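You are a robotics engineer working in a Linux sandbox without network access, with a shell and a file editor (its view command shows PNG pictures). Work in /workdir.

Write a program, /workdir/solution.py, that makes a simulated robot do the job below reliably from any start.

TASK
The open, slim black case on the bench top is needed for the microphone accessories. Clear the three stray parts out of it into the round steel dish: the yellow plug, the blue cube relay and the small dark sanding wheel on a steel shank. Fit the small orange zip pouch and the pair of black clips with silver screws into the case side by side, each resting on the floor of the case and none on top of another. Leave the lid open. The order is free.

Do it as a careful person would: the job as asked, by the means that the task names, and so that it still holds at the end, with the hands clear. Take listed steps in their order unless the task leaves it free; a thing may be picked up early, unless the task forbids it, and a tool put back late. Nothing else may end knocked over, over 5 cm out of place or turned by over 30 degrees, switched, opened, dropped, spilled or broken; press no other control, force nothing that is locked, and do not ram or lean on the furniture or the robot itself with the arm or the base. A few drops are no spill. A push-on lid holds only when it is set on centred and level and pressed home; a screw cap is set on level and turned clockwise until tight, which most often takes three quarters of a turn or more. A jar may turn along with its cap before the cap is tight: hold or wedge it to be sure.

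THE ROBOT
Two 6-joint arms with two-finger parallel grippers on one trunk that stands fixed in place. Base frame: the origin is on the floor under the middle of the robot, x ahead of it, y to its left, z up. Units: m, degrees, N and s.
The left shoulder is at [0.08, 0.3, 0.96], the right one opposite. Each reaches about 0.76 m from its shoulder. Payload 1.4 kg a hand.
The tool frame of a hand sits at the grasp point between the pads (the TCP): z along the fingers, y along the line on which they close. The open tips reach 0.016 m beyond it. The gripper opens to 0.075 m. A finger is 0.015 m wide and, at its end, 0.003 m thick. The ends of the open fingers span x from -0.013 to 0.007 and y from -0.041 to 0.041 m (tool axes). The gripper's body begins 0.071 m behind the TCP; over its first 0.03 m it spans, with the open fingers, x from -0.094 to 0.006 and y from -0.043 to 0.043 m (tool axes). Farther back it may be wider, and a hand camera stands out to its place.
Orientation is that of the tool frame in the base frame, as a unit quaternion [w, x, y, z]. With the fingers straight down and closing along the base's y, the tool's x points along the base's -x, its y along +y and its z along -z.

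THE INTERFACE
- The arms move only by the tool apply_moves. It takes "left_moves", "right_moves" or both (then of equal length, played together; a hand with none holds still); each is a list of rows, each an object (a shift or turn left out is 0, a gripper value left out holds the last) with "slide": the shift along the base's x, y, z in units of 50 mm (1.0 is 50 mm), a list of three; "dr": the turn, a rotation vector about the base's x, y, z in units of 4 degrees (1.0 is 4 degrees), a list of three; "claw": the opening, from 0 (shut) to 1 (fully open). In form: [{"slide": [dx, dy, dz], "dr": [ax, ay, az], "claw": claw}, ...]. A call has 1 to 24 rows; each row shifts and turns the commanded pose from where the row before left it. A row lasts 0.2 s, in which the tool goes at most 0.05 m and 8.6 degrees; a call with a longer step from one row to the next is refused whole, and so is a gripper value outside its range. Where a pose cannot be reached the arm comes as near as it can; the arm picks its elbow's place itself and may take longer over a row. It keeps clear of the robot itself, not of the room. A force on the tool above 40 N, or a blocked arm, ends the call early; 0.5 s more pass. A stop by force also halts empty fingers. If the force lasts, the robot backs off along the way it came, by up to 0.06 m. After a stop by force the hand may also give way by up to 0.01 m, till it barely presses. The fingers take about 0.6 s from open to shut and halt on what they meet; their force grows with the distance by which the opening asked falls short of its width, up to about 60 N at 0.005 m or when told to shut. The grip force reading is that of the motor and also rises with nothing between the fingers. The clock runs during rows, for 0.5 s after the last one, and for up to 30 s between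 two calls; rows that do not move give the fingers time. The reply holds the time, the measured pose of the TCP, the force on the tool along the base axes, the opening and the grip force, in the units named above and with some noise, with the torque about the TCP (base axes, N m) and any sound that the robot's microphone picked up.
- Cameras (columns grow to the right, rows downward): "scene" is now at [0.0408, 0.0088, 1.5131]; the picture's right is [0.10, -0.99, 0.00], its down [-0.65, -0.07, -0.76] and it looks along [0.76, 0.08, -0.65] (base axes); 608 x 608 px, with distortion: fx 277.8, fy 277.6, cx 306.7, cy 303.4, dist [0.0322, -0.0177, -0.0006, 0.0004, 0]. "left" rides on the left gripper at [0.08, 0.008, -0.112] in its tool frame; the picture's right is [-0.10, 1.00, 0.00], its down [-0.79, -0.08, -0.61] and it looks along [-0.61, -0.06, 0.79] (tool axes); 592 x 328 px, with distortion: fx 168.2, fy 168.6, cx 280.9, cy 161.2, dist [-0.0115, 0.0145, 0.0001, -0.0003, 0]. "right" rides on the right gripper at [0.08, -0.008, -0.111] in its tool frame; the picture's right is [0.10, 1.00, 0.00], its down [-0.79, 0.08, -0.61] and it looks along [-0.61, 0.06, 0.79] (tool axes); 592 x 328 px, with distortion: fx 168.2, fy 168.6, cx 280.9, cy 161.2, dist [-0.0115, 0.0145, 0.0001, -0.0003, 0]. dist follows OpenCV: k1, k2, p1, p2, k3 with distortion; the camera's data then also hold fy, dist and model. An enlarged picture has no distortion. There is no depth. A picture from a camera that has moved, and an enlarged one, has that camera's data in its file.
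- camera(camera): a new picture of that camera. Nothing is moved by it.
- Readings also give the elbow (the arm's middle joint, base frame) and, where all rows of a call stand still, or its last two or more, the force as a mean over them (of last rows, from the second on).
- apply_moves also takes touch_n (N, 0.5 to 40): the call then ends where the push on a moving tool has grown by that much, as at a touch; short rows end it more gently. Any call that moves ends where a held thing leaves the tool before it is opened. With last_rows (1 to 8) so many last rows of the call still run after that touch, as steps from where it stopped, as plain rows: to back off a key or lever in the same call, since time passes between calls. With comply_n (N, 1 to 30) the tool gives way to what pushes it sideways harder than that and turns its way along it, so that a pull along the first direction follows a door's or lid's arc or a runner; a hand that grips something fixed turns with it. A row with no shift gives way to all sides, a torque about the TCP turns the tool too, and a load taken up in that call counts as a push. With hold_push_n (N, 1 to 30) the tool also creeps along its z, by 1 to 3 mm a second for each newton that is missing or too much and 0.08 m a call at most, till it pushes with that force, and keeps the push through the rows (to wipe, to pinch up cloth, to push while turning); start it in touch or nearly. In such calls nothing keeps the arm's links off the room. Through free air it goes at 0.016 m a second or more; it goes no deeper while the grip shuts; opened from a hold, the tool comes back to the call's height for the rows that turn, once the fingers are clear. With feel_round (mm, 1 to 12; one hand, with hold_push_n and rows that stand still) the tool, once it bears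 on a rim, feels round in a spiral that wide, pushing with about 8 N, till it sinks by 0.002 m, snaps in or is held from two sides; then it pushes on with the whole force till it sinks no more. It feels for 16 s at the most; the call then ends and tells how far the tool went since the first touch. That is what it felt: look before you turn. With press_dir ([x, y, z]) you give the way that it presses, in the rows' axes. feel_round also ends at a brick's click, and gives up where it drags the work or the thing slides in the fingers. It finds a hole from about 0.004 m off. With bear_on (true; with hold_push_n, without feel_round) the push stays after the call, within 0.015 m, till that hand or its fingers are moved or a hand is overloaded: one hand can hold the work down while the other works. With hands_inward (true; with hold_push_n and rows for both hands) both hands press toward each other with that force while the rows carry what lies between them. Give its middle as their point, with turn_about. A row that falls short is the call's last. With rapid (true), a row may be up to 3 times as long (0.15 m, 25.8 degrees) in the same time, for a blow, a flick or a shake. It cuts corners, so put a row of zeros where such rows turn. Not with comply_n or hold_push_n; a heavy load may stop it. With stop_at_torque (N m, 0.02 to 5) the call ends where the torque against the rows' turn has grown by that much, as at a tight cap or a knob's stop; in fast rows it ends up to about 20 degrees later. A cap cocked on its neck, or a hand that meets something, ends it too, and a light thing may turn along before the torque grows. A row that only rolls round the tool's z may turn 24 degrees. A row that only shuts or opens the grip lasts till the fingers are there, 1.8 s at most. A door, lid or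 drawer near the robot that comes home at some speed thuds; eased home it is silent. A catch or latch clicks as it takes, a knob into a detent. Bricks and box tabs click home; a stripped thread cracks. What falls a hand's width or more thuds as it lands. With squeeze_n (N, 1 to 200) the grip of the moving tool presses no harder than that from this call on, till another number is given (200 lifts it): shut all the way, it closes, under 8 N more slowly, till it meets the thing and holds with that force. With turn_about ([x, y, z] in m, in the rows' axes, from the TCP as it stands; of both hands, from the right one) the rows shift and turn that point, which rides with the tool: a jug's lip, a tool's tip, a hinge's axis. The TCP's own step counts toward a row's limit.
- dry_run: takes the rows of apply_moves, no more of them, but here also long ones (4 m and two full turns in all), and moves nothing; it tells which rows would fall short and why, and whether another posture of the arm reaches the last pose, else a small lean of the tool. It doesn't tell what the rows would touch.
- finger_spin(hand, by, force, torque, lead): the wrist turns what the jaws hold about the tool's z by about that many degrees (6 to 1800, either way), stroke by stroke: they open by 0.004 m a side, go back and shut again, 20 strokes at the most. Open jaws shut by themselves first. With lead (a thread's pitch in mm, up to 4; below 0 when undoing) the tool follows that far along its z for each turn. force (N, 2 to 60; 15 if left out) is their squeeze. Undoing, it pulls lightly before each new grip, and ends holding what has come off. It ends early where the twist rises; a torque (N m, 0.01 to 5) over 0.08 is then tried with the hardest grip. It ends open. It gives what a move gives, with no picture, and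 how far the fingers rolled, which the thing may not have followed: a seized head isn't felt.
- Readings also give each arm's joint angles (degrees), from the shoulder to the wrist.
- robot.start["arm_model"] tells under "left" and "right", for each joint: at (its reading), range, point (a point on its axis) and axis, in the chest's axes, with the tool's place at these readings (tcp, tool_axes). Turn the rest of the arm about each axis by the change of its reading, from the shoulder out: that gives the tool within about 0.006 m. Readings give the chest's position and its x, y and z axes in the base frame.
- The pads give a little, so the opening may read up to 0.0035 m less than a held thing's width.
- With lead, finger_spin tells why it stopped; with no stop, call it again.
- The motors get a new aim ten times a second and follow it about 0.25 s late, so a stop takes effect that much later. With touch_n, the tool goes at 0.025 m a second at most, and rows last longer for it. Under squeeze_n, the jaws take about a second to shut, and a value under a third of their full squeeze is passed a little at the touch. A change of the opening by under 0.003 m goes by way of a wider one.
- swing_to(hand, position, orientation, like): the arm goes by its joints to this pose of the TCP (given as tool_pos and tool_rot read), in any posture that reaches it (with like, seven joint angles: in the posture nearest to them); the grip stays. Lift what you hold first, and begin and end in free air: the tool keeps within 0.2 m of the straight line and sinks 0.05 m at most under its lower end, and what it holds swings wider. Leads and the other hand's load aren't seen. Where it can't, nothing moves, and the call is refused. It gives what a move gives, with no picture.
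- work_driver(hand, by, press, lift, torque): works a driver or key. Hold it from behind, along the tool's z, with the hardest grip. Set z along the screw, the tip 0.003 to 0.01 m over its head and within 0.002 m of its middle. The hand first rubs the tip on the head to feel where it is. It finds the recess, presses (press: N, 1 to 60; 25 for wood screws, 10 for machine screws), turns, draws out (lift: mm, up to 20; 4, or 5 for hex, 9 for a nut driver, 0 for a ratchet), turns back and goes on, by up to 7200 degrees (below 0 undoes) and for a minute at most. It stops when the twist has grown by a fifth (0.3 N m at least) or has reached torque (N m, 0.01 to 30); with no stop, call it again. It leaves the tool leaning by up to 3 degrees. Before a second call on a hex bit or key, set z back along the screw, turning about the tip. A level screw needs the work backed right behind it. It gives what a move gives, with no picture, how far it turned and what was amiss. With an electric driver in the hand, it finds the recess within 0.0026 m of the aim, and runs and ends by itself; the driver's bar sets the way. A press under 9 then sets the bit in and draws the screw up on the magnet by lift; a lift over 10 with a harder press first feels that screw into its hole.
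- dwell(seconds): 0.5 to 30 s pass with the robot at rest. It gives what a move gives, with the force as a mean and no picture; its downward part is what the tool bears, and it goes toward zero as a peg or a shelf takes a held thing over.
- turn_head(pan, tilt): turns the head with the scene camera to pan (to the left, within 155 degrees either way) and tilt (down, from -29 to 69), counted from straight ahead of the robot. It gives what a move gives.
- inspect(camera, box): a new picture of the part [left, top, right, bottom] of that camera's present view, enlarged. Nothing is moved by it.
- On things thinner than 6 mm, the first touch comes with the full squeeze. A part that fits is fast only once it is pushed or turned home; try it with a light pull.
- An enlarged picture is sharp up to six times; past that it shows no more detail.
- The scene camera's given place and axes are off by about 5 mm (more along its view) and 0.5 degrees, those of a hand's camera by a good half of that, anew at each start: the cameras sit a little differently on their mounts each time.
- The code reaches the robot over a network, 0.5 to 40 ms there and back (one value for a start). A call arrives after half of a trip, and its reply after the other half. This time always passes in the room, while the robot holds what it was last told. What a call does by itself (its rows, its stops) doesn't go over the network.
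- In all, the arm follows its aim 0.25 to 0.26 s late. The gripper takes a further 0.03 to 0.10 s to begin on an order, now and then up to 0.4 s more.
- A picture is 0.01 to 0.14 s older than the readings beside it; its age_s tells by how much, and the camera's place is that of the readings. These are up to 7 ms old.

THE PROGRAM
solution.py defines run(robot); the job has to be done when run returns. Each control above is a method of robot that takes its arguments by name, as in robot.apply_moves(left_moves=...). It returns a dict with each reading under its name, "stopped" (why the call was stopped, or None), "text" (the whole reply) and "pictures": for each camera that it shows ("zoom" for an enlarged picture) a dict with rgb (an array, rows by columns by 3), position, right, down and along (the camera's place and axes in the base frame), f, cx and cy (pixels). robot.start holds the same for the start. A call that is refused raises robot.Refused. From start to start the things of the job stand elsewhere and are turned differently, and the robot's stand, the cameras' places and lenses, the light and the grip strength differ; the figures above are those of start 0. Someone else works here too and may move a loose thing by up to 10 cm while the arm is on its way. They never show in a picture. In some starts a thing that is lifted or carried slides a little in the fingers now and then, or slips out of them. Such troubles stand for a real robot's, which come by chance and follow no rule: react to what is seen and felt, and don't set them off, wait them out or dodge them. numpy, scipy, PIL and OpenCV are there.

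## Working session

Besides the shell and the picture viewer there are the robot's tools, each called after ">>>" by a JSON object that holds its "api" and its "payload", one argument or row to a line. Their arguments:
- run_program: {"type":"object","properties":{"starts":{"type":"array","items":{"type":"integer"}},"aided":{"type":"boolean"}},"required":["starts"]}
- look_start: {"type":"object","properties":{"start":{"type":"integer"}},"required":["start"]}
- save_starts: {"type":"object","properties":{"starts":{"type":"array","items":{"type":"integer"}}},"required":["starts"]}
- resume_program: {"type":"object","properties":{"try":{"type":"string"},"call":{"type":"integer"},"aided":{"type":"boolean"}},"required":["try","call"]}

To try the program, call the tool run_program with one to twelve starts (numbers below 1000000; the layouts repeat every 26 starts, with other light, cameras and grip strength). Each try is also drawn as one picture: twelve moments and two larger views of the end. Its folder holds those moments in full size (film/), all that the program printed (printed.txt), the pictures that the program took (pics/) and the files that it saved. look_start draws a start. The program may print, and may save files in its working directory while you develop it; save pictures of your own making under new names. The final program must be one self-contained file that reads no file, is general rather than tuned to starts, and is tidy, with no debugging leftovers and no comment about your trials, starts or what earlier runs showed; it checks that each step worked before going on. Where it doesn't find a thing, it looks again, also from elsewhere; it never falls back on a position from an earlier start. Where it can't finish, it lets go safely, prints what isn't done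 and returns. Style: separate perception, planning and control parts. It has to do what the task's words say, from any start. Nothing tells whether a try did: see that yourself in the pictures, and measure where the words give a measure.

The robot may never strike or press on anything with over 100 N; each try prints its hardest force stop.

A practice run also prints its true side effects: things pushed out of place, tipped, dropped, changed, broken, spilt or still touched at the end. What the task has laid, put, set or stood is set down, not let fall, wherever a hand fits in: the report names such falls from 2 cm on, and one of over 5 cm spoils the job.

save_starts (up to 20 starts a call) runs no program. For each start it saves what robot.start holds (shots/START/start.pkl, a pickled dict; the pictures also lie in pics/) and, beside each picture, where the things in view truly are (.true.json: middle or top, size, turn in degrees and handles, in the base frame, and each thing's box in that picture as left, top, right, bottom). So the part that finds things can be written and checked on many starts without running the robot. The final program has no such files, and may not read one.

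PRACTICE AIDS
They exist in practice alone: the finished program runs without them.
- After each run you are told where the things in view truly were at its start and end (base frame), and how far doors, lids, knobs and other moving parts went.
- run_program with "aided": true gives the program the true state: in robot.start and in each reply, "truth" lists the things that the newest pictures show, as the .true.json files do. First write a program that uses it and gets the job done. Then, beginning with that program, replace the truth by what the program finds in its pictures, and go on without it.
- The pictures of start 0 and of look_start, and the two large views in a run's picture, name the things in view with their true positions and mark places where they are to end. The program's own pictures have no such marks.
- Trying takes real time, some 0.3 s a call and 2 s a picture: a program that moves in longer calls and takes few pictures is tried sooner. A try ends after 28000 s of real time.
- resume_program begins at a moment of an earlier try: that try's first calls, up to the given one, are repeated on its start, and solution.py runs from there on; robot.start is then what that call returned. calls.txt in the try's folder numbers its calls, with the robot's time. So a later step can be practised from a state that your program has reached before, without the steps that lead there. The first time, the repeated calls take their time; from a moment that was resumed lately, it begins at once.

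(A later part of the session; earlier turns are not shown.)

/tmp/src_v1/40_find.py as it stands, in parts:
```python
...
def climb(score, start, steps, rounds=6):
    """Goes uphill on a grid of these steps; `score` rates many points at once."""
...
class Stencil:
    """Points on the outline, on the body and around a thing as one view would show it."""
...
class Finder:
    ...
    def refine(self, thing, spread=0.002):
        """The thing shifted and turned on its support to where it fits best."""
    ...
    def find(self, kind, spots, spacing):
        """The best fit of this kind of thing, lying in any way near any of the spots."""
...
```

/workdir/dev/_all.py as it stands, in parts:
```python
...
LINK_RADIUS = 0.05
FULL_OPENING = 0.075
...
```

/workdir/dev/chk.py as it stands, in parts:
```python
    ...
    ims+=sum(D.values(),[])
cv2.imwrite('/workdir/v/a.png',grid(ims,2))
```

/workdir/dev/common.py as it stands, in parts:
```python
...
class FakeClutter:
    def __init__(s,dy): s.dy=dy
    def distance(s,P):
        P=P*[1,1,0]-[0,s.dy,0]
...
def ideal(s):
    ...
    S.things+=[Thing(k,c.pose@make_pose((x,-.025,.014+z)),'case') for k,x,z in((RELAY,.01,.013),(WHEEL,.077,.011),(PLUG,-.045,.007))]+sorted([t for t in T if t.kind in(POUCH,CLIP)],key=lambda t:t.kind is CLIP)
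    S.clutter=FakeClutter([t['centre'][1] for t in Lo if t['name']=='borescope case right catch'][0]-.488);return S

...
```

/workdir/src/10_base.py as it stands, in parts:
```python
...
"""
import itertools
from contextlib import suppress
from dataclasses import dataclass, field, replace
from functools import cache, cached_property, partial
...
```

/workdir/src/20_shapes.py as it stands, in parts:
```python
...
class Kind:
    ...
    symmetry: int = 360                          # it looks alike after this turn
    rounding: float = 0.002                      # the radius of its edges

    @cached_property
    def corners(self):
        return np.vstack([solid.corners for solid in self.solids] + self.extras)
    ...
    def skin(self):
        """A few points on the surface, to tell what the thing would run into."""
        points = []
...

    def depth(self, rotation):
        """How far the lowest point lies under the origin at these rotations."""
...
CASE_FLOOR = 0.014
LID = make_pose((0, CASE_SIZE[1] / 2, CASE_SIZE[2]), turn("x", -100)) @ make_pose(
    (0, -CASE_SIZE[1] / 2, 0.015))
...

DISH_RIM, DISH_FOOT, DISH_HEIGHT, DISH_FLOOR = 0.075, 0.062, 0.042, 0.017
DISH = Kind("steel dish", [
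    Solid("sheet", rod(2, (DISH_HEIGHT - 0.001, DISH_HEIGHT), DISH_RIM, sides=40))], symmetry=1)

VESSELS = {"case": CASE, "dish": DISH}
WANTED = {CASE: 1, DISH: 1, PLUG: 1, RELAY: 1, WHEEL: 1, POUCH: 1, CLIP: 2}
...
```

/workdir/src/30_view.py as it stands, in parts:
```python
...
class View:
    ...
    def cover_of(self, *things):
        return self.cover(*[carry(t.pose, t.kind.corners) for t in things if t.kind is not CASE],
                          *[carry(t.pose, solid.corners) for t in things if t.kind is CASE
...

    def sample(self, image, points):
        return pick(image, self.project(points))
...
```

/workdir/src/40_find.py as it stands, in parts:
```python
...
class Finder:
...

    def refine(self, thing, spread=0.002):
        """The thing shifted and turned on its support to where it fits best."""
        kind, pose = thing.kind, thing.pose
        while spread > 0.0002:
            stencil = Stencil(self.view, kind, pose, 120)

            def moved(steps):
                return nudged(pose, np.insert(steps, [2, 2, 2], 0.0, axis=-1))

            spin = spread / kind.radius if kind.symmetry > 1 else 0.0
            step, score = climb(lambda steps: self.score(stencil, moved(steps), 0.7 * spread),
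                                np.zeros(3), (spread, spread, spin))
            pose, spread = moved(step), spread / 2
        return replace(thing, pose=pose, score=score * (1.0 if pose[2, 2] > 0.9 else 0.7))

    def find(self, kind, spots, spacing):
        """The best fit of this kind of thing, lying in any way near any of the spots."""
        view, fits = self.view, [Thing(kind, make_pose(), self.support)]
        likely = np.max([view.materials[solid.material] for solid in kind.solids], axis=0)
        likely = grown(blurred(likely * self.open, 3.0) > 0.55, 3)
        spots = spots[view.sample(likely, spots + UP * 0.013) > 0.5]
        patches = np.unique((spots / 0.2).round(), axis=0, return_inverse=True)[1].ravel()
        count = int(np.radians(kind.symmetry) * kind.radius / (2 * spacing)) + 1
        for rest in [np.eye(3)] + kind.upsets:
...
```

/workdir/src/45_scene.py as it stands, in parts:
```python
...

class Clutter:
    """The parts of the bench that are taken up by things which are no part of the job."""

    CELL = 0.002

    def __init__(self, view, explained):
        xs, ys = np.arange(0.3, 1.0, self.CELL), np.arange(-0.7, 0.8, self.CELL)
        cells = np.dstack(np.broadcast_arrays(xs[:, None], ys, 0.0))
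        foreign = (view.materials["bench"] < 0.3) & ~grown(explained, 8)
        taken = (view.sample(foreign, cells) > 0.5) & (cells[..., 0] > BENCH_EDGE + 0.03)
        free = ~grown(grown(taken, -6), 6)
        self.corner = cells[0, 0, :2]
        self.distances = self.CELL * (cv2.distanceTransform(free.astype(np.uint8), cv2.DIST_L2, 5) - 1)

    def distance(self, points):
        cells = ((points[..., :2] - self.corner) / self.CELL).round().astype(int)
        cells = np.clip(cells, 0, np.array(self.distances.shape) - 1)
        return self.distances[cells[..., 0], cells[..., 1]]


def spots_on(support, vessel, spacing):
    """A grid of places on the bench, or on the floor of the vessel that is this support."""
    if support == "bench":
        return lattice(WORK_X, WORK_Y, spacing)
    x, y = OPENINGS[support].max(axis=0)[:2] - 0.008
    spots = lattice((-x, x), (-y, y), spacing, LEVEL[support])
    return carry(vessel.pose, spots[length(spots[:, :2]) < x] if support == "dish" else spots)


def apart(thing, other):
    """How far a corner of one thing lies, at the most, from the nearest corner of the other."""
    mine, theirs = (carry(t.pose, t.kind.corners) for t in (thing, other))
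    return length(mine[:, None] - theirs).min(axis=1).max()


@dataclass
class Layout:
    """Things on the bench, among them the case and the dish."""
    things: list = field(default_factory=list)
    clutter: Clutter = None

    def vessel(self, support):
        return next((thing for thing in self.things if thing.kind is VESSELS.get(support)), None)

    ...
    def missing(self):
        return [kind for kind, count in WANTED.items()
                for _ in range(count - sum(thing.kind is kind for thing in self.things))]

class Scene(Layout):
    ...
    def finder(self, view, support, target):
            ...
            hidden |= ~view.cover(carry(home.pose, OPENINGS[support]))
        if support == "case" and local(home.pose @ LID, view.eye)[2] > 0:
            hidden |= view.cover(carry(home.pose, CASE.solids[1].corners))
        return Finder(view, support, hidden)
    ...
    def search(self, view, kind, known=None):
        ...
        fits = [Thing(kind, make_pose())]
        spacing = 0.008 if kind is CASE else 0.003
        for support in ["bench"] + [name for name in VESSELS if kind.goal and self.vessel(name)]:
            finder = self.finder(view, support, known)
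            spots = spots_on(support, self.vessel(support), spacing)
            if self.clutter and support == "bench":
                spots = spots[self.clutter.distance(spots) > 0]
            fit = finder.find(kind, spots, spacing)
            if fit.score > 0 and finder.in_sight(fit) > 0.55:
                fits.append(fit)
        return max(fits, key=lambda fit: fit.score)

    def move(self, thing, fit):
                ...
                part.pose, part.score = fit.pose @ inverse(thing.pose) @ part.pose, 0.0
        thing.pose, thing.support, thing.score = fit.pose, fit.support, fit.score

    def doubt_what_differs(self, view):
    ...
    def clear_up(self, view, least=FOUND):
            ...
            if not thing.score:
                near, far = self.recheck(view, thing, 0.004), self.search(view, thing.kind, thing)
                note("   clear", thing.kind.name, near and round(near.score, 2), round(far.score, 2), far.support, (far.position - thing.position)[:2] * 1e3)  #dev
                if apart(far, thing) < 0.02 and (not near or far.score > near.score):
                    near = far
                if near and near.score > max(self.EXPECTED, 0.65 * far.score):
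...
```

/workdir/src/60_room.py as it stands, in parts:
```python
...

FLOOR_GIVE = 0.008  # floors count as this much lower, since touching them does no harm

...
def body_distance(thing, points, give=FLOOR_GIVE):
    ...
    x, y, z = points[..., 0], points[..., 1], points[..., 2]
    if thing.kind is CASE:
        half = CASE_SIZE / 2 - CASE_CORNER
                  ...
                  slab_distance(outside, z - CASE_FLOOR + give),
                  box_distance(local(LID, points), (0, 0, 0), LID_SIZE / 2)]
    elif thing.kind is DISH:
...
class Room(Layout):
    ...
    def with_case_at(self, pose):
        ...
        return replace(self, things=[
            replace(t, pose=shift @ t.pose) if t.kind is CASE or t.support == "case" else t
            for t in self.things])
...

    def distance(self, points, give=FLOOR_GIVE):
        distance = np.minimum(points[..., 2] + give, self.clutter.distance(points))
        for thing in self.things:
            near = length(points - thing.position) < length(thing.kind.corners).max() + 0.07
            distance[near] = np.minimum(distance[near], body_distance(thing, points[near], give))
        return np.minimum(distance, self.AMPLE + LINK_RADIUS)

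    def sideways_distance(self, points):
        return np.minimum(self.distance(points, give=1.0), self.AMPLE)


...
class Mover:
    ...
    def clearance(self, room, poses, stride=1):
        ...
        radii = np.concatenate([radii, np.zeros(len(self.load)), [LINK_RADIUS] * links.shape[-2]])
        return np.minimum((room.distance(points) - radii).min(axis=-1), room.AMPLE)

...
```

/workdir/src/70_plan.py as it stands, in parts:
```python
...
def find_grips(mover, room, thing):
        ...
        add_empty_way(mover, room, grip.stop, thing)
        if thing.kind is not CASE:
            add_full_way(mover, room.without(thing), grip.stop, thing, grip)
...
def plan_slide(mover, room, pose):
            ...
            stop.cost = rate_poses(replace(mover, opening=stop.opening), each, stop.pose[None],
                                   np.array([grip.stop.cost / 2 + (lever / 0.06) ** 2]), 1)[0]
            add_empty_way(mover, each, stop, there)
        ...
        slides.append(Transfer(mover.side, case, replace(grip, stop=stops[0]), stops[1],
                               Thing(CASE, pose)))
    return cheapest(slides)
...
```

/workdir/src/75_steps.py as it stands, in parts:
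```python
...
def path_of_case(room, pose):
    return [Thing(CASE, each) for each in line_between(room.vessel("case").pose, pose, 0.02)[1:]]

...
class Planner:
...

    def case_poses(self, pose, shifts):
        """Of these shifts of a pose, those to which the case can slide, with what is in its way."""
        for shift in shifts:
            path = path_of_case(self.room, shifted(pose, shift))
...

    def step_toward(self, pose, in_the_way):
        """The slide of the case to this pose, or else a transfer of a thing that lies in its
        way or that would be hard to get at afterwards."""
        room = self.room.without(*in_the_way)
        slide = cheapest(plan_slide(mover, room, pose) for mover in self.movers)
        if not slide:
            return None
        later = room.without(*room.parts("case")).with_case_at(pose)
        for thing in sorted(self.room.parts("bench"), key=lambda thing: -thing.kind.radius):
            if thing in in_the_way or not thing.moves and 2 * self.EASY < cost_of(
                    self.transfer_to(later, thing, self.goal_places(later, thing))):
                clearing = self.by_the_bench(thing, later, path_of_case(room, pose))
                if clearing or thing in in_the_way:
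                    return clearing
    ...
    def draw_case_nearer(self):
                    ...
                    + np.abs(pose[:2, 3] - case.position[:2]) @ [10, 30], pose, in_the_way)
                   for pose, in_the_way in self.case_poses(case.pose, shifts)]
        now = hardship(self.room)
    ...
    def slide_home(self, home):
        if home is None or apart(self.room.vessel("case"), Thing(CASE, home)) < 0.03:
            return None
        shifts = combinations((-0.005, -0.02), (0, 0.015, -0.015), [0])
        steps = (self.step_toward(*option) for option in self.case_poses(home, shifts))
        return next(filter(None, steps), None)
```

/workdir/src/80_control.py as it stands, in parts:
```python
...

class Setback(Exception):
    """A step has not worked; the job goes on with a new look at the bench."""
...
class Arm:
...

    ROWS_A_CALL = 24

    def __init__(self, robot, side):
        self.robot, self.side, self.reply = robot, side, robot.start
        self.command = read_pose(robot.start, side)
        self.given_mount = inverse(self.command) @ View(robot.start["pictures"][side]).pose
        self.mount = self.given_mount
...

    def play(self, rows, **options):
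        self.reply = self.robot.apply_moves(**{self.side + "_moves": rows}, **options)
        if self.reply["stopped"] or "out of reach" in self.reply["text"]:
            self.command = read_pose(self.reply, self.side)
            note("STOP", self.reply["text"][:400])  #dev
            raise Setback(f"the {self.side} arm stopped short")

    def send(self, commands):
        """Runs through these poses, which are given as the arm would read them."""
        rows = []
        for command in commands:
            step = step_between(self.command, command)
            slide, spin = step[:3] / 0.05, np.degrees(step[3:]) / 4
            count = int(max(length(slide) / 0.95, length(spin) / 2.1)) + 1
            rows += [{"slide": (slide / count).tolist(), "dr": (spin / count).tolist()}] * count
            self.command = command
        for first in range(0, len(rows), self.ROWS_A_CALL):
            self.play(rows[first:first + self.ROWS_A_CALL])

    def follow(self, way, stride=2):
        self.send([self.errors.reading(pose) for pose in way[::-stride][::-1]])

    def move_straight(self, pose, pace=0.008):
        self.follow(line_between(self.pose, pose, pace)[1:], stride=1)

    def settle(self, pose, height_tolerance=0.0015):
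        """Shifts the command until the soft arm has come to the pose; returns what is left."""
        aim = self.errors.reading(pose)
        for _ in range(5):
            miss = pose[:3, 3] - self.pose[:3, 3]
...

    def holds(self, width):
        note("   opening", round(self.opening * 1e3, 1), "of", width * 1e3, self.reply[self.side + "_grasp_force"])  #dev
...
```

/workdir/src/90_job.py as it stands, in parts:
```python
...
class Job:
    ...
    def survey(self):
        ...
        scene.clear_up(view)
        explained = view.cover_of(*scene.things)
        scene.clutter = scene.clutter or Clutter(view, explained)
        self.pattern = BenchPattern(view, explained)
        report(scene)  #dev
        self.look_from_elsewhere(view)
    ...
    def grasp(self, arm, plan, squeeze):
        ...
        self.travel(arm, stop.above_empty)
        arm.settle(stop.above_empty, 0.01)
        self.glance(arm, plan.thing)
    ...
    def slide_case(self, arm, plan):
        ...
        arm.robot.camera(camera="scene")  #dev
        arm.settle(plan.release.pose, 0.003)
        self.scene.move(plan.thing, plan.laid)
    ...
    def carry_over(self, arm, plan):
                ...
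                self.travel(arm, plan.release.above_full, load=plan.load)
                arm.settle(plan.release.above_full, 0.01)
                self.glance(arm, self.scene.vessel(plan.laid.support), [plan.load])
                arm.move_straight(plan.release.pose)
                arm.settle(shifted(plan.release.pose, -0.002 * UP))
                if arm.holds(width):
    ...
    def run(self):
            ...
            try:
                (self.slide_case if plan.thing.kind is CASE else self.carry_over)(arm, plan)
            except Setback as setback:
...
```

```bash
cd /workdir/dev && python3 - <<'E'
from ed import *
# --- shapes: lid angle, denser skin
cut('20_shapes.py','LID = make_pose(','DISH_RIM,','''

@cache
def open_case(angle):
    """The case with its lid open by so many degrees. It is held by a wall or by the lid."""
    lid = (make_pose((0, CASE_SIZE[1] / 2, CASE_SIZE[2]), turn("x", -angle))
           @ make_pose((0, -CASE_SIZE[1] / 2, 0.015)))
    x, y = (CASE_SIZE[:2] - CASE_WALL) / 2
    holds = [Hold(point, across, CASE_WALL, play, leeway=0.6, floor=CASE_FLOOR)
             for point, across, play in (((x, 0, 0.026), X, 0.02), ((-x, 0, 0.026), X, 0.02),
                                         ((0, -y, 0.026), Y, 0.04))]
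    holds += [Hold(tuple(point), tuple(lid[:3, 2]), LID_SIZE[2], cost=3.0, leeway=0.5)
              for point in carry(lid, combinations(np.linspace(-0.08, 0.08, 5), [-0.052], [0]))]
    base = block(CASE_SIZE, (0, 0, CASE_SIZE[2] / 2), CASE_CORNER, 0.004, 0.007)
    cover = carry(lid, block(LID_SIZE, corner=CASE_CORNER, top=0.016, bottom=0.004))
    return Kind("case", [Solid("black", base), Solid("black", cover)], holds=holds, lid=lid,
                lid_angle=angle)


CASE = open_case(100)

''')
sub('20_shapes.py','DISH = Kind("steel dish"','DISH = Kind("dish"')
sub('20_shapes.py','VESSELS = {"case": CASE, "dish": DISH}','VESSELS = ("case", "dish")')
sub('20_shapes.py','''# the radius of its edges
''','''# the radius of its edges
    lid: np.ndarray = None                       # the pose of its lid, if it has one
    lid_angle: int = 0
''')
cut('20_shapes.py','''        """A few points on the surface''','    def depth(','''        """Points around the top and the bottom of each piece, to tell what it would run into."""
        points = []
        for centre, half, edge in self.boxes:
            grid = combinations(*[np.linspace(-1, 1, int(h / 0.005) + 2) for h in half[:2]], (-1, 1))
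            points.append(centre + (half - 0.2 * edge) * grid[np.abs(grid[:, :2]).max(axis=1) == 1])
        return np.vstack(points)

''')
cut('30_view.py','        return self.cover(*[carry(t.pose, t.kind.corners)','    def sample(','''        return self.cover(*[carry(t.pose, t.kind.corners) for t in things if t.kind.goal],
                          *[carry(t.pose, solid.corners) for t in things if not t.kind.goal
                            for solid in t.kind.solids])

''')
cut('40_find.py','    def refine(','    def find(','''    def refine(self, thing, spread=0.002):
        """The thing shifted and turned on its support to where it fits best."""
        kind, pose = thing.kind, thing.pose
        while spread > 0.0002:
            stencil = Stencil(self.view, kind, pose, 120 if kind.goal else 240)
            blur = max(0.7 * spread, 0.006 * kind.radius)

            def moved(steps):
                return nudged(pose, np.insert(steps, [2, 2, 2], 0.0, axis=-1))

            spin = spread / kind.radius if kind.symmetry > 1 else 0.0
            step, score = climb(lambda steps: self.score(stencil, moved(steps), blur),
                                np.zeros(3), (spread, spread, spin))
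            pose, spread = moved(step), spread / 2
        return replace(thing, pose=pose, score=score * (1.0 if pose[2, 2] > 0.9 else 0.7))

    def fit_lid(self, case):
        """The case with its lid at the angle that fits best; fully open is the likeliest."""
        fits = [self.refine(replace(case, kind=open_case(angle)), 0.005)
                for angle in (100, 98, 96, 93, 90, 86, 82, 77, 72, 66, 60)]
        return max(fits, key=lambda fit: fit.score * (1.06 if fit.kind is CASE else 1.0))

''')
sub('45_scene.py','home.pose @ LID,','home.pose @ home.kind.lid,')
sub('45_scene.py','CASE.solids[1].corners','home.kind.solids[1].corners')
sub('45_scene.py','0.008 if kind is CASE else','0.008 if kind.name == "case" else')
sub('45_scene.py','thing.kind is VESSELS.get(support)','thing.kind.name == support')
sub('45_scene.py','sum(thing.kind is kind for','sum(thing.kind.name == kind.name for')
sub('45_scene.py','''            spots = spots_on(support, self.vessel(support), spacing)
            if self.clutter and support == "bench":
                spots = spots[self.clutter.distance(spots) > 0]
            fit = finder.find(kind, spots, spacing)
            if fit.score > 0 and finder.in_sight(fit) > 0.55:
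                fits.append(fit)
''','''            fit = finder.find(kind, spots_on(support, self.vessel(support), spacing), spacing)
            if fit.score > 0 and finder.in_sight(fit) > 0.55:
                fits.append(finder.fit_lid(fit) if kind.name == "case" else fit)
''')
sub('45_scene.py','''        thing.pose, thing.support, thing.score = fit.pose, fit.support, fit.score
''','''        thing.kind, thing.pose, thing.support, thing.score = fit.kind, fit.pose, fit.support, fit.score
''')
sub('45_scene.py','''                near, far = self.recheck(view, thing, 0.004), self.search(view, thing.kind, thing)
''','''                near, far = self.recheck(view, thing, 0.004), self.search(view, thing.kind, thing)
                if near and thing is self.vessel("case"):
                    near = self.finder(view, "bench", thing).fit_lid(near)
''')
cut('45_scene.py','class Clutter:','def spots_on','''class Clutter:
    """The parts of the bench that are taken up by things which are no part of the job."""

    CELL = 0.002

    def __init__(self):
        xs, ys = np.arange(0.3, 1.0, self.CELL), np.arange(-0.7, 0.8, self.CELL)
        self.cells = np.dstack(np.broadcast_arrays(xs[:, None], ys, 0.0))
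        self.free = self.cells[..., 0] < BENCH_EDGE + 0.03
        self.seen = self.free.copy()
        self.to_taken = self.to_unseen = None

    def learn(self, view, things):
        """Takes in a view of the head. What has once shown as bare bench stays free."""
        shown = view.sample(~grown(view.cover_of(*things), 8), self.cells) > 0.5
        bare = grown(grown(view.sample(view.materials["bench"], self.cells) > 0.3, 5), -5)
        for thing in things:
            outline = carry(thing.pose, thing.kind.corners)[:, :2] - self.cells[0, 0, :2]
            under = cv2.fillConvexPoly(np.zeros(shown.shape, np.uint8), cv2.convexHull(
                (outline[:, ::-1] / self.CELL).astype(np.int32)), 1)
            self.free |= grown(under, 4)
            self.seen |= grown(under, 20 if thing.kind.goal else 8)
        self.free |= shown & bare
        self.seen |= shown
        taken = shown & ~self.free
        if self.to_taken is not None:
            taken |= (self.to_taken < 0) & ~self.free
        self.to_taken, self.to_unseen = (
            self.CELL * (cv2.distanceTransform(mask.astype(np.uint8), cv2.DIST_L2, 5) - 1)
            for mask in (~grown(grown(taken, -3), 3), self.seen))

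    def cell_of(self, points):
        cells = ((points[..., :2] - self.cells[0, 0, :2]) / self.CELL).round().astype(int)
        return tuple(np.moveaxis(np.clip(cells, 0, np.array(self.free.shape) - 1), -1, 0))

    def distance(self, points):
        return self.to_taken[self.cell_of(points)]

    def known(self, points):
        return self.seen[self.cell_of(points)]


''')
sub('45_scene.py','self.to_taken = self.to_unseen = None','self.distances = np.ones(self.free.shape)')
cut('45_scene.py','        taken = shown & ~self.free','    def cell_of','''        taken = grown(grown((shown | (self.distances < 0)) & ~self.free, -3), 3)
        self.distances = self.CELL * (cv2.distanceTransform(np.uint8(~taken), cv2.DIST_L2, 5) - 1)

''')
sub('45_scene.py','self.to_taken[self','self.distances[self')
sub('45_scene.py','clutter: Clutter = None','clutter: Clutter = field(default_factory=Clutter)')
sub('60_room.py','if thing.kind is CASE:','if thing.kind.name == "case":')
sub('60_room.py','local(LID, points)','local(thing.kind.lid, points)')
sub('60_room.py','if t.kind is CASE or t.support == "case" else','if "case" in (t.kind.name, t.support) else')
sub('60_room.py','floors count as this much lower, since touching them does no harm','to fingers and loads, which may touch them, floors count as this much lower')
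cut('60_room.py','    def distance(self, points, give','    def sideways','''    def distance(self, points, give=FLOOR_GIVE):
        give = np.broadcast_to(give, points.shape[:-1])
        distance = np.minimum(slab_distance(BENCH_EDGE - 0.02 - points[..., 0], points[..., 2] + give),
                              self.clutter.distance(points))
        for thing in self.things:
            near = length(points - thing.position) < length(thing.kind.corners).max() + 0.07
            distance[near] = np.minimum(distance[near], body_distance(thing, points[near], give[near]))
        return np.minimum(distance, self.AMPLE + LINK_RADIUS)

''')
sub('60_room.py','''        return np.minimum((room.distance(points) - radii).min(axis=-1), room.AMPLE)''','''        distance = room.distance(points, np.where(radii < 0.002, FLOOR_GIVE, 0.0))
        return np.minimum((distance - radii).min(axis=-1), room.AMPLE)''')
sub('70_plan.py','if thing.kind is not CASE:','if thing.kind.goal:')
sub('70_plan.py','Thing(CASE, pose)))','Thing(case.kind, pose)))')
sub('70_plan.py','(lever / 0.06)','(lever / 0.04)')
sub('75_steps.py','''    return [Thing(CASE, each) for each in line_between(room.vessel("case").pose, pose, 0.02)[1:]]''','''    case = room.vessel("case")
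    return [replace(case, pose=each) for each in line_between(case.pose, pose, 0.02)]''')
cut('75_steps.py','        for shift in shifts:','    def step_toward','''        room = self.room
        for shift in shifts:
            path = path_of_case(room, shifted(pose, shift))
            skins = np.array([carry(case.pose, case.kind.skin) for case in path])
            gaps = np.array([room.clutter.distance(skins).min(axis=1),
                             [gap_to([case], room.vessel("dish")) for case in path]])
            if (gaps.T > np.minimum(gaps[:, 0] - 0.004, gap)).all() and room.clutter.known(skins).all():
                yield path[-1].pose, [t for t in room.parts("bench") if gap_to(path[1:], t) < 0.015]

''')
sub('75_steps.py','def case_poses(self, pose, shifts):','def case_poses(self, pose, shifts, gap):')
sub('75_steps.py','self.case_poses(case.pose, shifts)','self.case_poses(case.pose, shifts, 0.012)')
sub('75_steps.py','self.case_poses(home, shifts)','self.case_poses(home, shifts, -0.003)')
sub('75_steps.py','''apart(self.room.vessel("case"), Thing(CASE, home)) < 0.03:''','''length(step_between(self.room.vessel("case").pose, home)
                                  * [1, 1, 0, 0, 0, 0.1]) < 0.03:''')
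sub('90_job.py','(self.slide_case if plan.thing.kind is CASE else self.carry_over)','(self.carry_over if plan.thing.kind.goal else self.slide_case)')
sub('90_job.py','''        explained = view.cover_of(*scene.things)
        scene.clutter = scene.clutter or Clutter(view, explained)
        self.pattern = BenchPattern(view, explained)
''','''        scene.clutter.learn(view, scene.things)
        self.pattern = BenchPattern(view, view.cover_of(*scene.things))
''')
# --- control
sub('10_base.py','import itertools\n','import itertools\nimport re\n')
cut('80_control.py','    def play(self','    def follow(','''    def play(self, rows, **options):
        """Runs rows and keeps track of the commanded pose, from which the next rows will count."""
        self.reply = self.robot.apply_moves(**{self.side + "_moves": rows}, **options)
        read = read_pose(self.reply, self.side)
        short = re.search(r"out of reach.*?row (\\d+).*short by ([\\d.]+) m and ([\\d.]+) deg",
                          self.reply["text"])
        done, metres, degrees = map(float, short.groups()) if short else (len(rows), 0.0, 0.0)
        for row in rows[:int(done)]:
            self.command = nudged(self.command, ROW_UNITS * (row["slide"] + row["dr"]))
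        lag = step_between(self.command, read).reshape(2, 3)
        lost = np.maximum([metres, np.radians(degrees)], length(lag) - [0.02, 0.08])
        if short or self.reply["stopped"] or lost.any(): note("STOP", lost, self.reply["stopped"], short and short.group(0))  #dev
        self.command = nudged(self.command, (lag.T * np.minimum(lost / (length(lag) + 1e-9), 1)).T.ravel())
        if self.reply["stopped"]:
            self.command = read
        if self.reply["stopped"] or done < len(rows) or metres > 0.01:
            raise Setback(f"the {self.side} arm stopped short")

    def send(self, commands):
        """Runs through these poses, which are given as the arm would read them."""
        rows = []
        for before, command in itertools.pairwise([self.command, *commands]):
            slide, spin = (step_between(before, command) / ROW_UNITS).reshape(2, 3)
            count = int(max(length(slide) / 0.95, length(spin) / 2.1)) + 1
            rows += [{"slide": (slide / count).tolist(), "dr": (spin / count).tolist()}] * count
        for first in range(0, len(rows), ROWS_A_CALL):
            self.play(rows[first:first + ROWS_A_CALL])

''')
sub('80_control.py','    ROWS_A_CALL = 24\n\n','')
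sub('80_control.py','class Setback(','''ROWS_A_CALL = 24
ROW_UNITS = np.repeat([0.05, np.radians(4.0)], 3)
STILL = {"slide": [0.0] * 3, "dr": [0.0] * 3}


class Setback(''')
cut('80_control.py','    def settle(self','    def holds(','''    def settle(self, pose, aside=0.0012, height=0.0015):
        """Shifts the command until the soft arm is this near to the pose, or bears on something."""
        aim = self.errors.reading(pose)
        for _ in range(5):
            miss = pose[:3, 3] - self.pose[:3, 3]
            off_level = np.abs(miss[2] - 0.0005) > height
            bent = length(step_between(self.command, read_pose(self.reply, self.side))[3:])
            if bent > np.radians(1.7) or (length(miss[:2]) < aside and not off_level):
                break
            lead = self.command[:3, 3] - aim[:3, 3] + miss * [0.9, 0.9, 0.6 * off_level]
            self.send([shifted(aim, np.clip(lead, [-0.008, -0.008, -0.011], [0.008, 0.008, 0.013]))])
        note("   settle", _, "miss", (pose - self.pose)[:3, 3] * 1e3, "lead", (self.command - aim)[:3, 3] * 1e3, "bent", np.degrees(bent).round(1), "elbow", arm_joints(self.side, aim)[2].round())  #dev

    def open_to(self, width):
        self.play([dict(STILL, claw=float(min(width / FULL_OPENING, 1.0)))])

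    def shut(self, squeeze):
        self.play([dict(STILL, claw=0.0)], squeeze_n=squeeze)

''')
sub('90_job.py','arm.settle(stop.above_empty, 0.01)','arm.settle(stop.above_empty, 0.003, 0.01)')
sub('90_job.py','arm.settle(plan.release.pose, 0.003)','arm.settle(plan.release.pose, 0.01, 0.003)')
sub('90_job.py','arm.settle(plan.release.above_full, 0.01)','arm.settle(plan.release.above_full, 0.003, 0.01)')
sub('90_job.py','-0.002 * UP))','-0.002 * UP), 0.003)')
E
cat > case1.py <<'E'
from common import *
for a in sys.argv[1:]:
    seen=[]
    for i,w,vs,sc in replay(a):
        if w=='scene' and vs[-1].size[1]>1000 and i not in seen and i<420:
            seen.append(i);S=Scene(sc);c=S.vessel('case');f=S.finder(vs[-1],'bench',c).fit_lid(c)
            print(f'{i}:({f.position[0]*1e3:.0f},{f.position[1]*1e3:.0f},{heading(f.pose):.0f}) L{f.kind.lid_angle} {f.score:.2f}',end=' | ')
    print()
E
sed -i "s/^KINDS=.*/KINDS={k.name:k for k in NAMES.values()}|{'black case':CASE,'steel dish':DISH}/" common.py; ./par.sh case1.py 009_start5 009_start13; ./par.sh plan1.py 10 5 15 20 25 24
```

```text
5:(708,245,-7) L100 0.53 | 53:(708,245,-7) L100 0.53 | 82:(601,287,-15) L90 0.45 | 113:(601,287,-15) L90 0.45 | 144:(601,287,-15) L90 0.46 | 178:(604,285,-16) L93 0.46 | 222:(603,285,-16) L93 0.46 | 253:(604,285,-16) L93 0.46 | 285:(604,285,-16) L93 0.46 | 315:(604,285,-15) L93 0.46 | 339:(700,244,-9) L96 0.52 | 
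5:(672,96,92) L98 0.50 | 52:(672,96,92) L98 0.51 | 83:(672,96,92) L98 0.51 | 121:(672,96,92) L98 0.51 | 160:(529,112,99) L100 0.43 | 198:(535,107,96) L100 0.40 | 211:(534,110,97) L100 0.39 | 252:(534,110,97) L100 0.41 | 276:(532,106,96) L100 0.33 | 328:(533,109,97) L100 0.41 | 360:(533,109,97) L100 0.41 | 399:(536,107,97) L100 0.41 | 418:(536,106,97) L100 0.41 | Traceback (most recent call last):
  File "/workdir/dev/plan1.py", line 6, in <module>
    t=Planner([Mover(k,make_pose()) for k in FEET],Room(S.things,S.clutter),rng).next_transfer(home)
  File "/workdir/dev/_all.py", line 1494, in next_transfer
    transfer = self.draw_case_nearer()
  File "/workdir/dev/_all.py", line 1611, in draw_case_nearer
    for pose, in_the_way in self.case_poses(case.pose, shifts, 0.012)]
                            ~~~~~~~~~~~~~~~^^^^^^^^^^^^^^^^^^^^^^^^^^
  File "/workdir/dev/_all.py", line 1581, in case_poses
    if (gaps.T > np.minimum(gaps[:, 0] - 0.004, gap)).all() and room.clutter.known(skins).all():
                                                                ^^^^^^^^^^^^^^^^^^
AttributeError: 'FakeClutter' object has no attribute 'known'
Traceback (most recent call last):
  File "/workdir/dev/plan1.py", line 6, in <module>
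    t=Planner([Mover(k,make_pose()) for k in FEET],Room(S.things,S.clutter),rng).next_transfer(home)
  File "/workdir/dev/_all.py", line 1494, in next_transfer
  File "/workdir/dev/_all.py", line 1611, in draw_case_nearer
  File "/workdir/dev/_all.py", line 1581, in case_poses
AttributeError: 'FakeClutter' object has no attribute 'known'
Traceback (most recent call last):
  File "/workdir/dev/plan1.py", line 6, in <module>
    t=Planner([Mover(k,make_pose()) for k in FEET],Room(S.things,S.clutter),rng).next_transfer(home)
  File "/workdir/dev/_all.py", line 1494, in next_transfer
    transfer = self.draw_case_nearer()
  File "/workdir/dev/_all.py", line 1611, in draw_case_nearer
    for pose, in_the_way in self.case_poses(case.pose, shifts, 0.012)]
                            ~~~~~~~~~~~~~~~^^^^^^^^^^^^^^^^^^^^^^^^^^
  File "/workdir/dev/_all.py", line 1581, in case_poses
    if (gaps.T > np.minimum(gaps[:, 0] - 0.004, gap)).all() and room.clutter.known(skins).all():
                                                                ^^^^^^^^^^^^^^^^^^
AttributeError: 'FakeClutter' object has no attribute 'known'
Traceback (most recent call last):
  File "/workdir/dev/plan1.py", line 6, in <module>
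    t=Planner([Mover(k,make_pose()) for k in FEET],Room(S.things,S.clutter),rng).next_transfer(home)
  File "/workdir/dev/_all.py", line 1494, in next_transfer
    transfer = self.draw_case_nearer()
  File "/workdir/dev/_all.py", line 1611, in draw_case_nearer
    for pose, in_the_way in self.case_poses(case.pose, shifts, 0.012)]
                            ~~~~~~~~~~~~~~~^^^^^^^^^^^^^^^^^^^^^^^^^^
  File "/workdir/dev/_all.py", line 1581, in case_poses
    if (gaps.T > np.minimum(gaps[:, 0] - 0.004, gap)).all() and room.clutter.known(skins).all():
                                                                ^^^^^^^^^^^^^^^^^^
AttributeError: 'FakeClutter' object has no attribute 'known'
Traceback (most recent call last):
  File "/workdir/dev/plan1.py", line 6, in <module>
    t=Planner([Mover(k,make_pose()) for k in FEET],Room(S.things,S.clutter),rng).next_transfer(home)
  File "/workdir/dev/_all.py", line 1494, in next_transfer
    transfer = self.draw_case_nearer()
  File "/workdir/dev/_all.py", line 1611, in draw_case_nearer
    for pose, in_the_way in self.case_poses(case.pose, shifts, 0.012)]
                            ~~~~~~~~~~~~~~~^^^^^^^^^^^^^^^^^^^^^^^^^^
  File "/workdir/dev/_all.py", line 1581, in case_poses
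    if (gaps.T > np.minimum(gaps[:, 0] - 0.004, gap)).all() and room.clutter.known(skins).all():
                                                                ^^^^^^^^^^^^^^^^^^
AttributeError: 'FakeClutter' object has no attribute 'known'
Traceback (most recent call last):
  File "/workdir/dev/plan1.py", line 6, in <module>
    t=Planner([Mover(k,make_pose()) for k in FEET],Room(S.things,S.clutter),rng).next_transfer(home)
  File "/workdir/dev/_all.py", line 1494, in next_transfer
    transfer = self.draw_case_nearer()
  File "/workdir/dev/_all.py", line 1611, in draw_case_nearer
    for pose, in_the_way in self.case_poses(case.pose, shifts, 0.012)]
                            ~~~~~~~~~~~~~~~^^^^^^^^^^^^^^^^^^^^^^^^^^
  File "/workdir/dev/_all.py", line 1581, in case_poses
    if (gaps.T > np.minimum(gaps[:, 0] - 0.004, gap)).all() and room.clutter.known(skins).all():
                                                                ^^^^^^^^^^^^^^^^^^
AttributeError: 'FakeClutter' object has no attribute 'known'
```

```bash
cd /workdir/dev && cat > case2.py <<'E'
from common import *
ims=[]
for i,w,vs,sc in replay('009_start5'):
    if w=='head' and i in(5,198,399):
        v=vs[-1];S=Scene([]);c=S.search(v,CASE);print(c.position,heading(c.pose),c.kind.lid_angle,c.score)
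        p=v.project(c.position+[-.03,0,.06]).astype(int);box=(p[0]-215,p[1]-105,p[0]+215,p[1]+105)
        ims.append(show(v,[c],2,box=box))
        e=np.hypot(*np.moveaxis(v.edges,-1,0));v.rgb=np.dstack([(e*255).astype(np.uint8)]*3);ims.append(show(v,[c],2,1,box=box))
cv2.imwrite('/workdir/v/a.png',grid(ims[:4],2))
E
python3 case2.py; python3 - <<'E'
p='/workdir/dev/common.py';s=open(p).read()
s=s.replace("    def distance(s,P):","    def known(s,P): return np.ones(P.shape[:-1],bool) if s.c is None else local(s.c,P)[...,1]<.128\n    def distance(s,P):").replace("-.488);return S","-.488);S.clutter.c=c.pose.copy() if abs(heading(c.pose))<45 else None;return S")
open(p,'w').write(s)
E
./par.sh plan1.py 10 5 15 20 25 24 2>&1 | tail -8
```

```text
[0.67 0.1  0.  ] 91.93477098635255 98 0.49488231589981024
[0.53 0.11 0.  ] 96.95049285534847 100 0.28439450605594396
[0.54 0.11 0.  ] 97.35807440940638 100 0.414614958400167
5 85s UNDONE []  | pouch>b l5 |  clip>b l7 |  clip>b l8 | case>bench(534,83) l 3.4+3.3 [b10 t56 w28|b10 t56] |  plug>dish(596,-200) r 6.4+0.9 [b-10 t36 w26|b-4 t33] | relay>dish(587,-145) r 7.7+1.4 [b-15 t42 w28|b-2 t36] | wheel>dish(550,-170) l 5.0+10.1 [b5 t45 w22|b-7 t54] | pouch>c l6 |  clip>c l2 |  clip>c l6 | case>bench(664,83) l 3.3+3.3 [b10 t56 w28|b10 t56]
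10 89s UNDONE []  | pouch>bench(551,2) l 9.0+5.8 [b-5 t60 w40|b-0 t58] |  clip>b l6 |  clip>b l9 | case>bench(546,206) l 1.8+1.8 [b10 t31 w28|b10 t31] | relay>dish(589,-110) l 2.1+8.4 [b5 t35 w28|b-6 t51] |  plug>bench(499,-149) l 2.3+11.5 [b0 t35 w26|b-6 t40] |  plug>d r3 | wheel>bench(507,-137) l 1.6+11.2 [b-10 t27 w22|b27 t39] | wheel>d r4 | pouch>case(566,150) l 0.7+9.6 [b0 t40 w40|b2 t41] |  clip>case(561,250) l 0.5+9.1 [b0 t30 w26|b4 t30] |  clip>case(511,261) l 0.4+14.2 [b0 t30 w26|b-3 t27] | case>bench(630,206) l 1.8+1.8 [b10 t31 w28|b10 t31]
20 93s UNDONE []  | pouch>b l7 |  clip>b l6 |  clip>b l8 | case>bench(547,197) l 2.5+2.5 [b10 t41 w28|b10 t41] | relay>dish(565,-132) l 2.4+8.2 [b5 t40 w28|b7 t50] |  plug>bench(498,-64) l 1.7+11.2 [b5 t30 w26|b2 t34] |  plug>d r2 | wheel>dish(544,-157) l 1.9+15.1 [b-10 t27 w22|b18 t51] | pouch>bench(516,375) l 0.4+12.2 [b0 t30 w40|b-4 t30] | pouch>bench(517,379) l 1.1+17.0 [b-5 t30 w40|b-0 t30] | pouch>case(572,142) l 0.4+11.6 [b0 t30 w40|b1 t29] |  clip>case(561,247) l 0.4+12.1 [b0 t30 w26|b5 t31] |  clip>case(520,240) l 4.0+7.2 [b-5 t30 w26|b-6 t26] | case>bench(646,197) l 2.3+2.3 [b10 t36 w28|b10 t36]
15 124s UNDONE ['orange pouch', 'black clip']  | pouch>bench(519,409) l 3.5+9.1 [b-10 t31 w40|b12 t33] |  clip>b r7 |  clip>bench(507,-75) l 1.2+10.1 [b0 t50 w26|b-1 t53] | case>bench(551,172) r 4.7+4.1 [b-10 t61 w28|b-10 t61] | wheel>b l9 | wheel>d r2 |  plug>b l10 |  plug>d r2 | relay>bench(511,-141) l 3.6+8.7 [b10 t31 w28|b13 t40] | relay>d r4 | pouch>bench(518,403) l 0.9+11.5 [b0 t45 w40|b-2 t48] | pouch>bench(517,395) l 2.8+17.6 [b0 t60 w40|b-5 t62] | pouch>bench(516,400) l 0.9+23.9 [b0 t45 w40|b3 t46] | pouch>bench(517,400) l 0.9+30.0 [b0 t45 w40|b-5 t47] | pouch>bench(516,387) l 6.3+37.7 [b0 t40 w40|b-5 t40] |  clip>c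 r2 |  clip>c l3 |  clip>bench(516,-19) l 0.7+19.2 [b-5 t25 w26|b1 t29]
25 38s UNDONE []  | pouch>b l6 |  clip>b l4 |  clip>b l5 | case>bench(604,156) l 3.4+3.4 [b5 t25 w9|b5 t25] | relay>d l5 |  plug>d l7 | wheel>dish(525,-190) l 2.3+5.5 [b-5 t45 w22|b-15 t53] | pouch>bench(523,346) l 0.9+10.4 [b0 t45 w40|b0 t45] | pouch>case(657,141) l 0.7+9.5 [b0 t40 w40|b-1 t39] |  clip>c l3 |  clip>c l5 | case>bench(691,156) l 3.4+3.4 [b5 t25 w9|b5 t25]
24 32s UNDONE []  | pouch>bench(546,-22) l 6.2+8.6 [b5 t35 w40|b5 t35] |  clip>b l5 | case>bench(605,148) l 3.4+3.4 [b5 t25 w9|b5 t25] |  plug>d r5 | relay>b l7 | relay>d r1 | wheel>bench(508,-90) l 2.6+7.7 [b-5 t45 w22|b-10 t41] | wheel>d r2 | pouch>c l2 |  clip>c l3 |  clip>case(576,173) l 0.7+9.5 [b-5 t25 w26|b9 t29] | case>bench(690,148) l 3.4+3.4 [b5 t25 w9|b5 t25]
```

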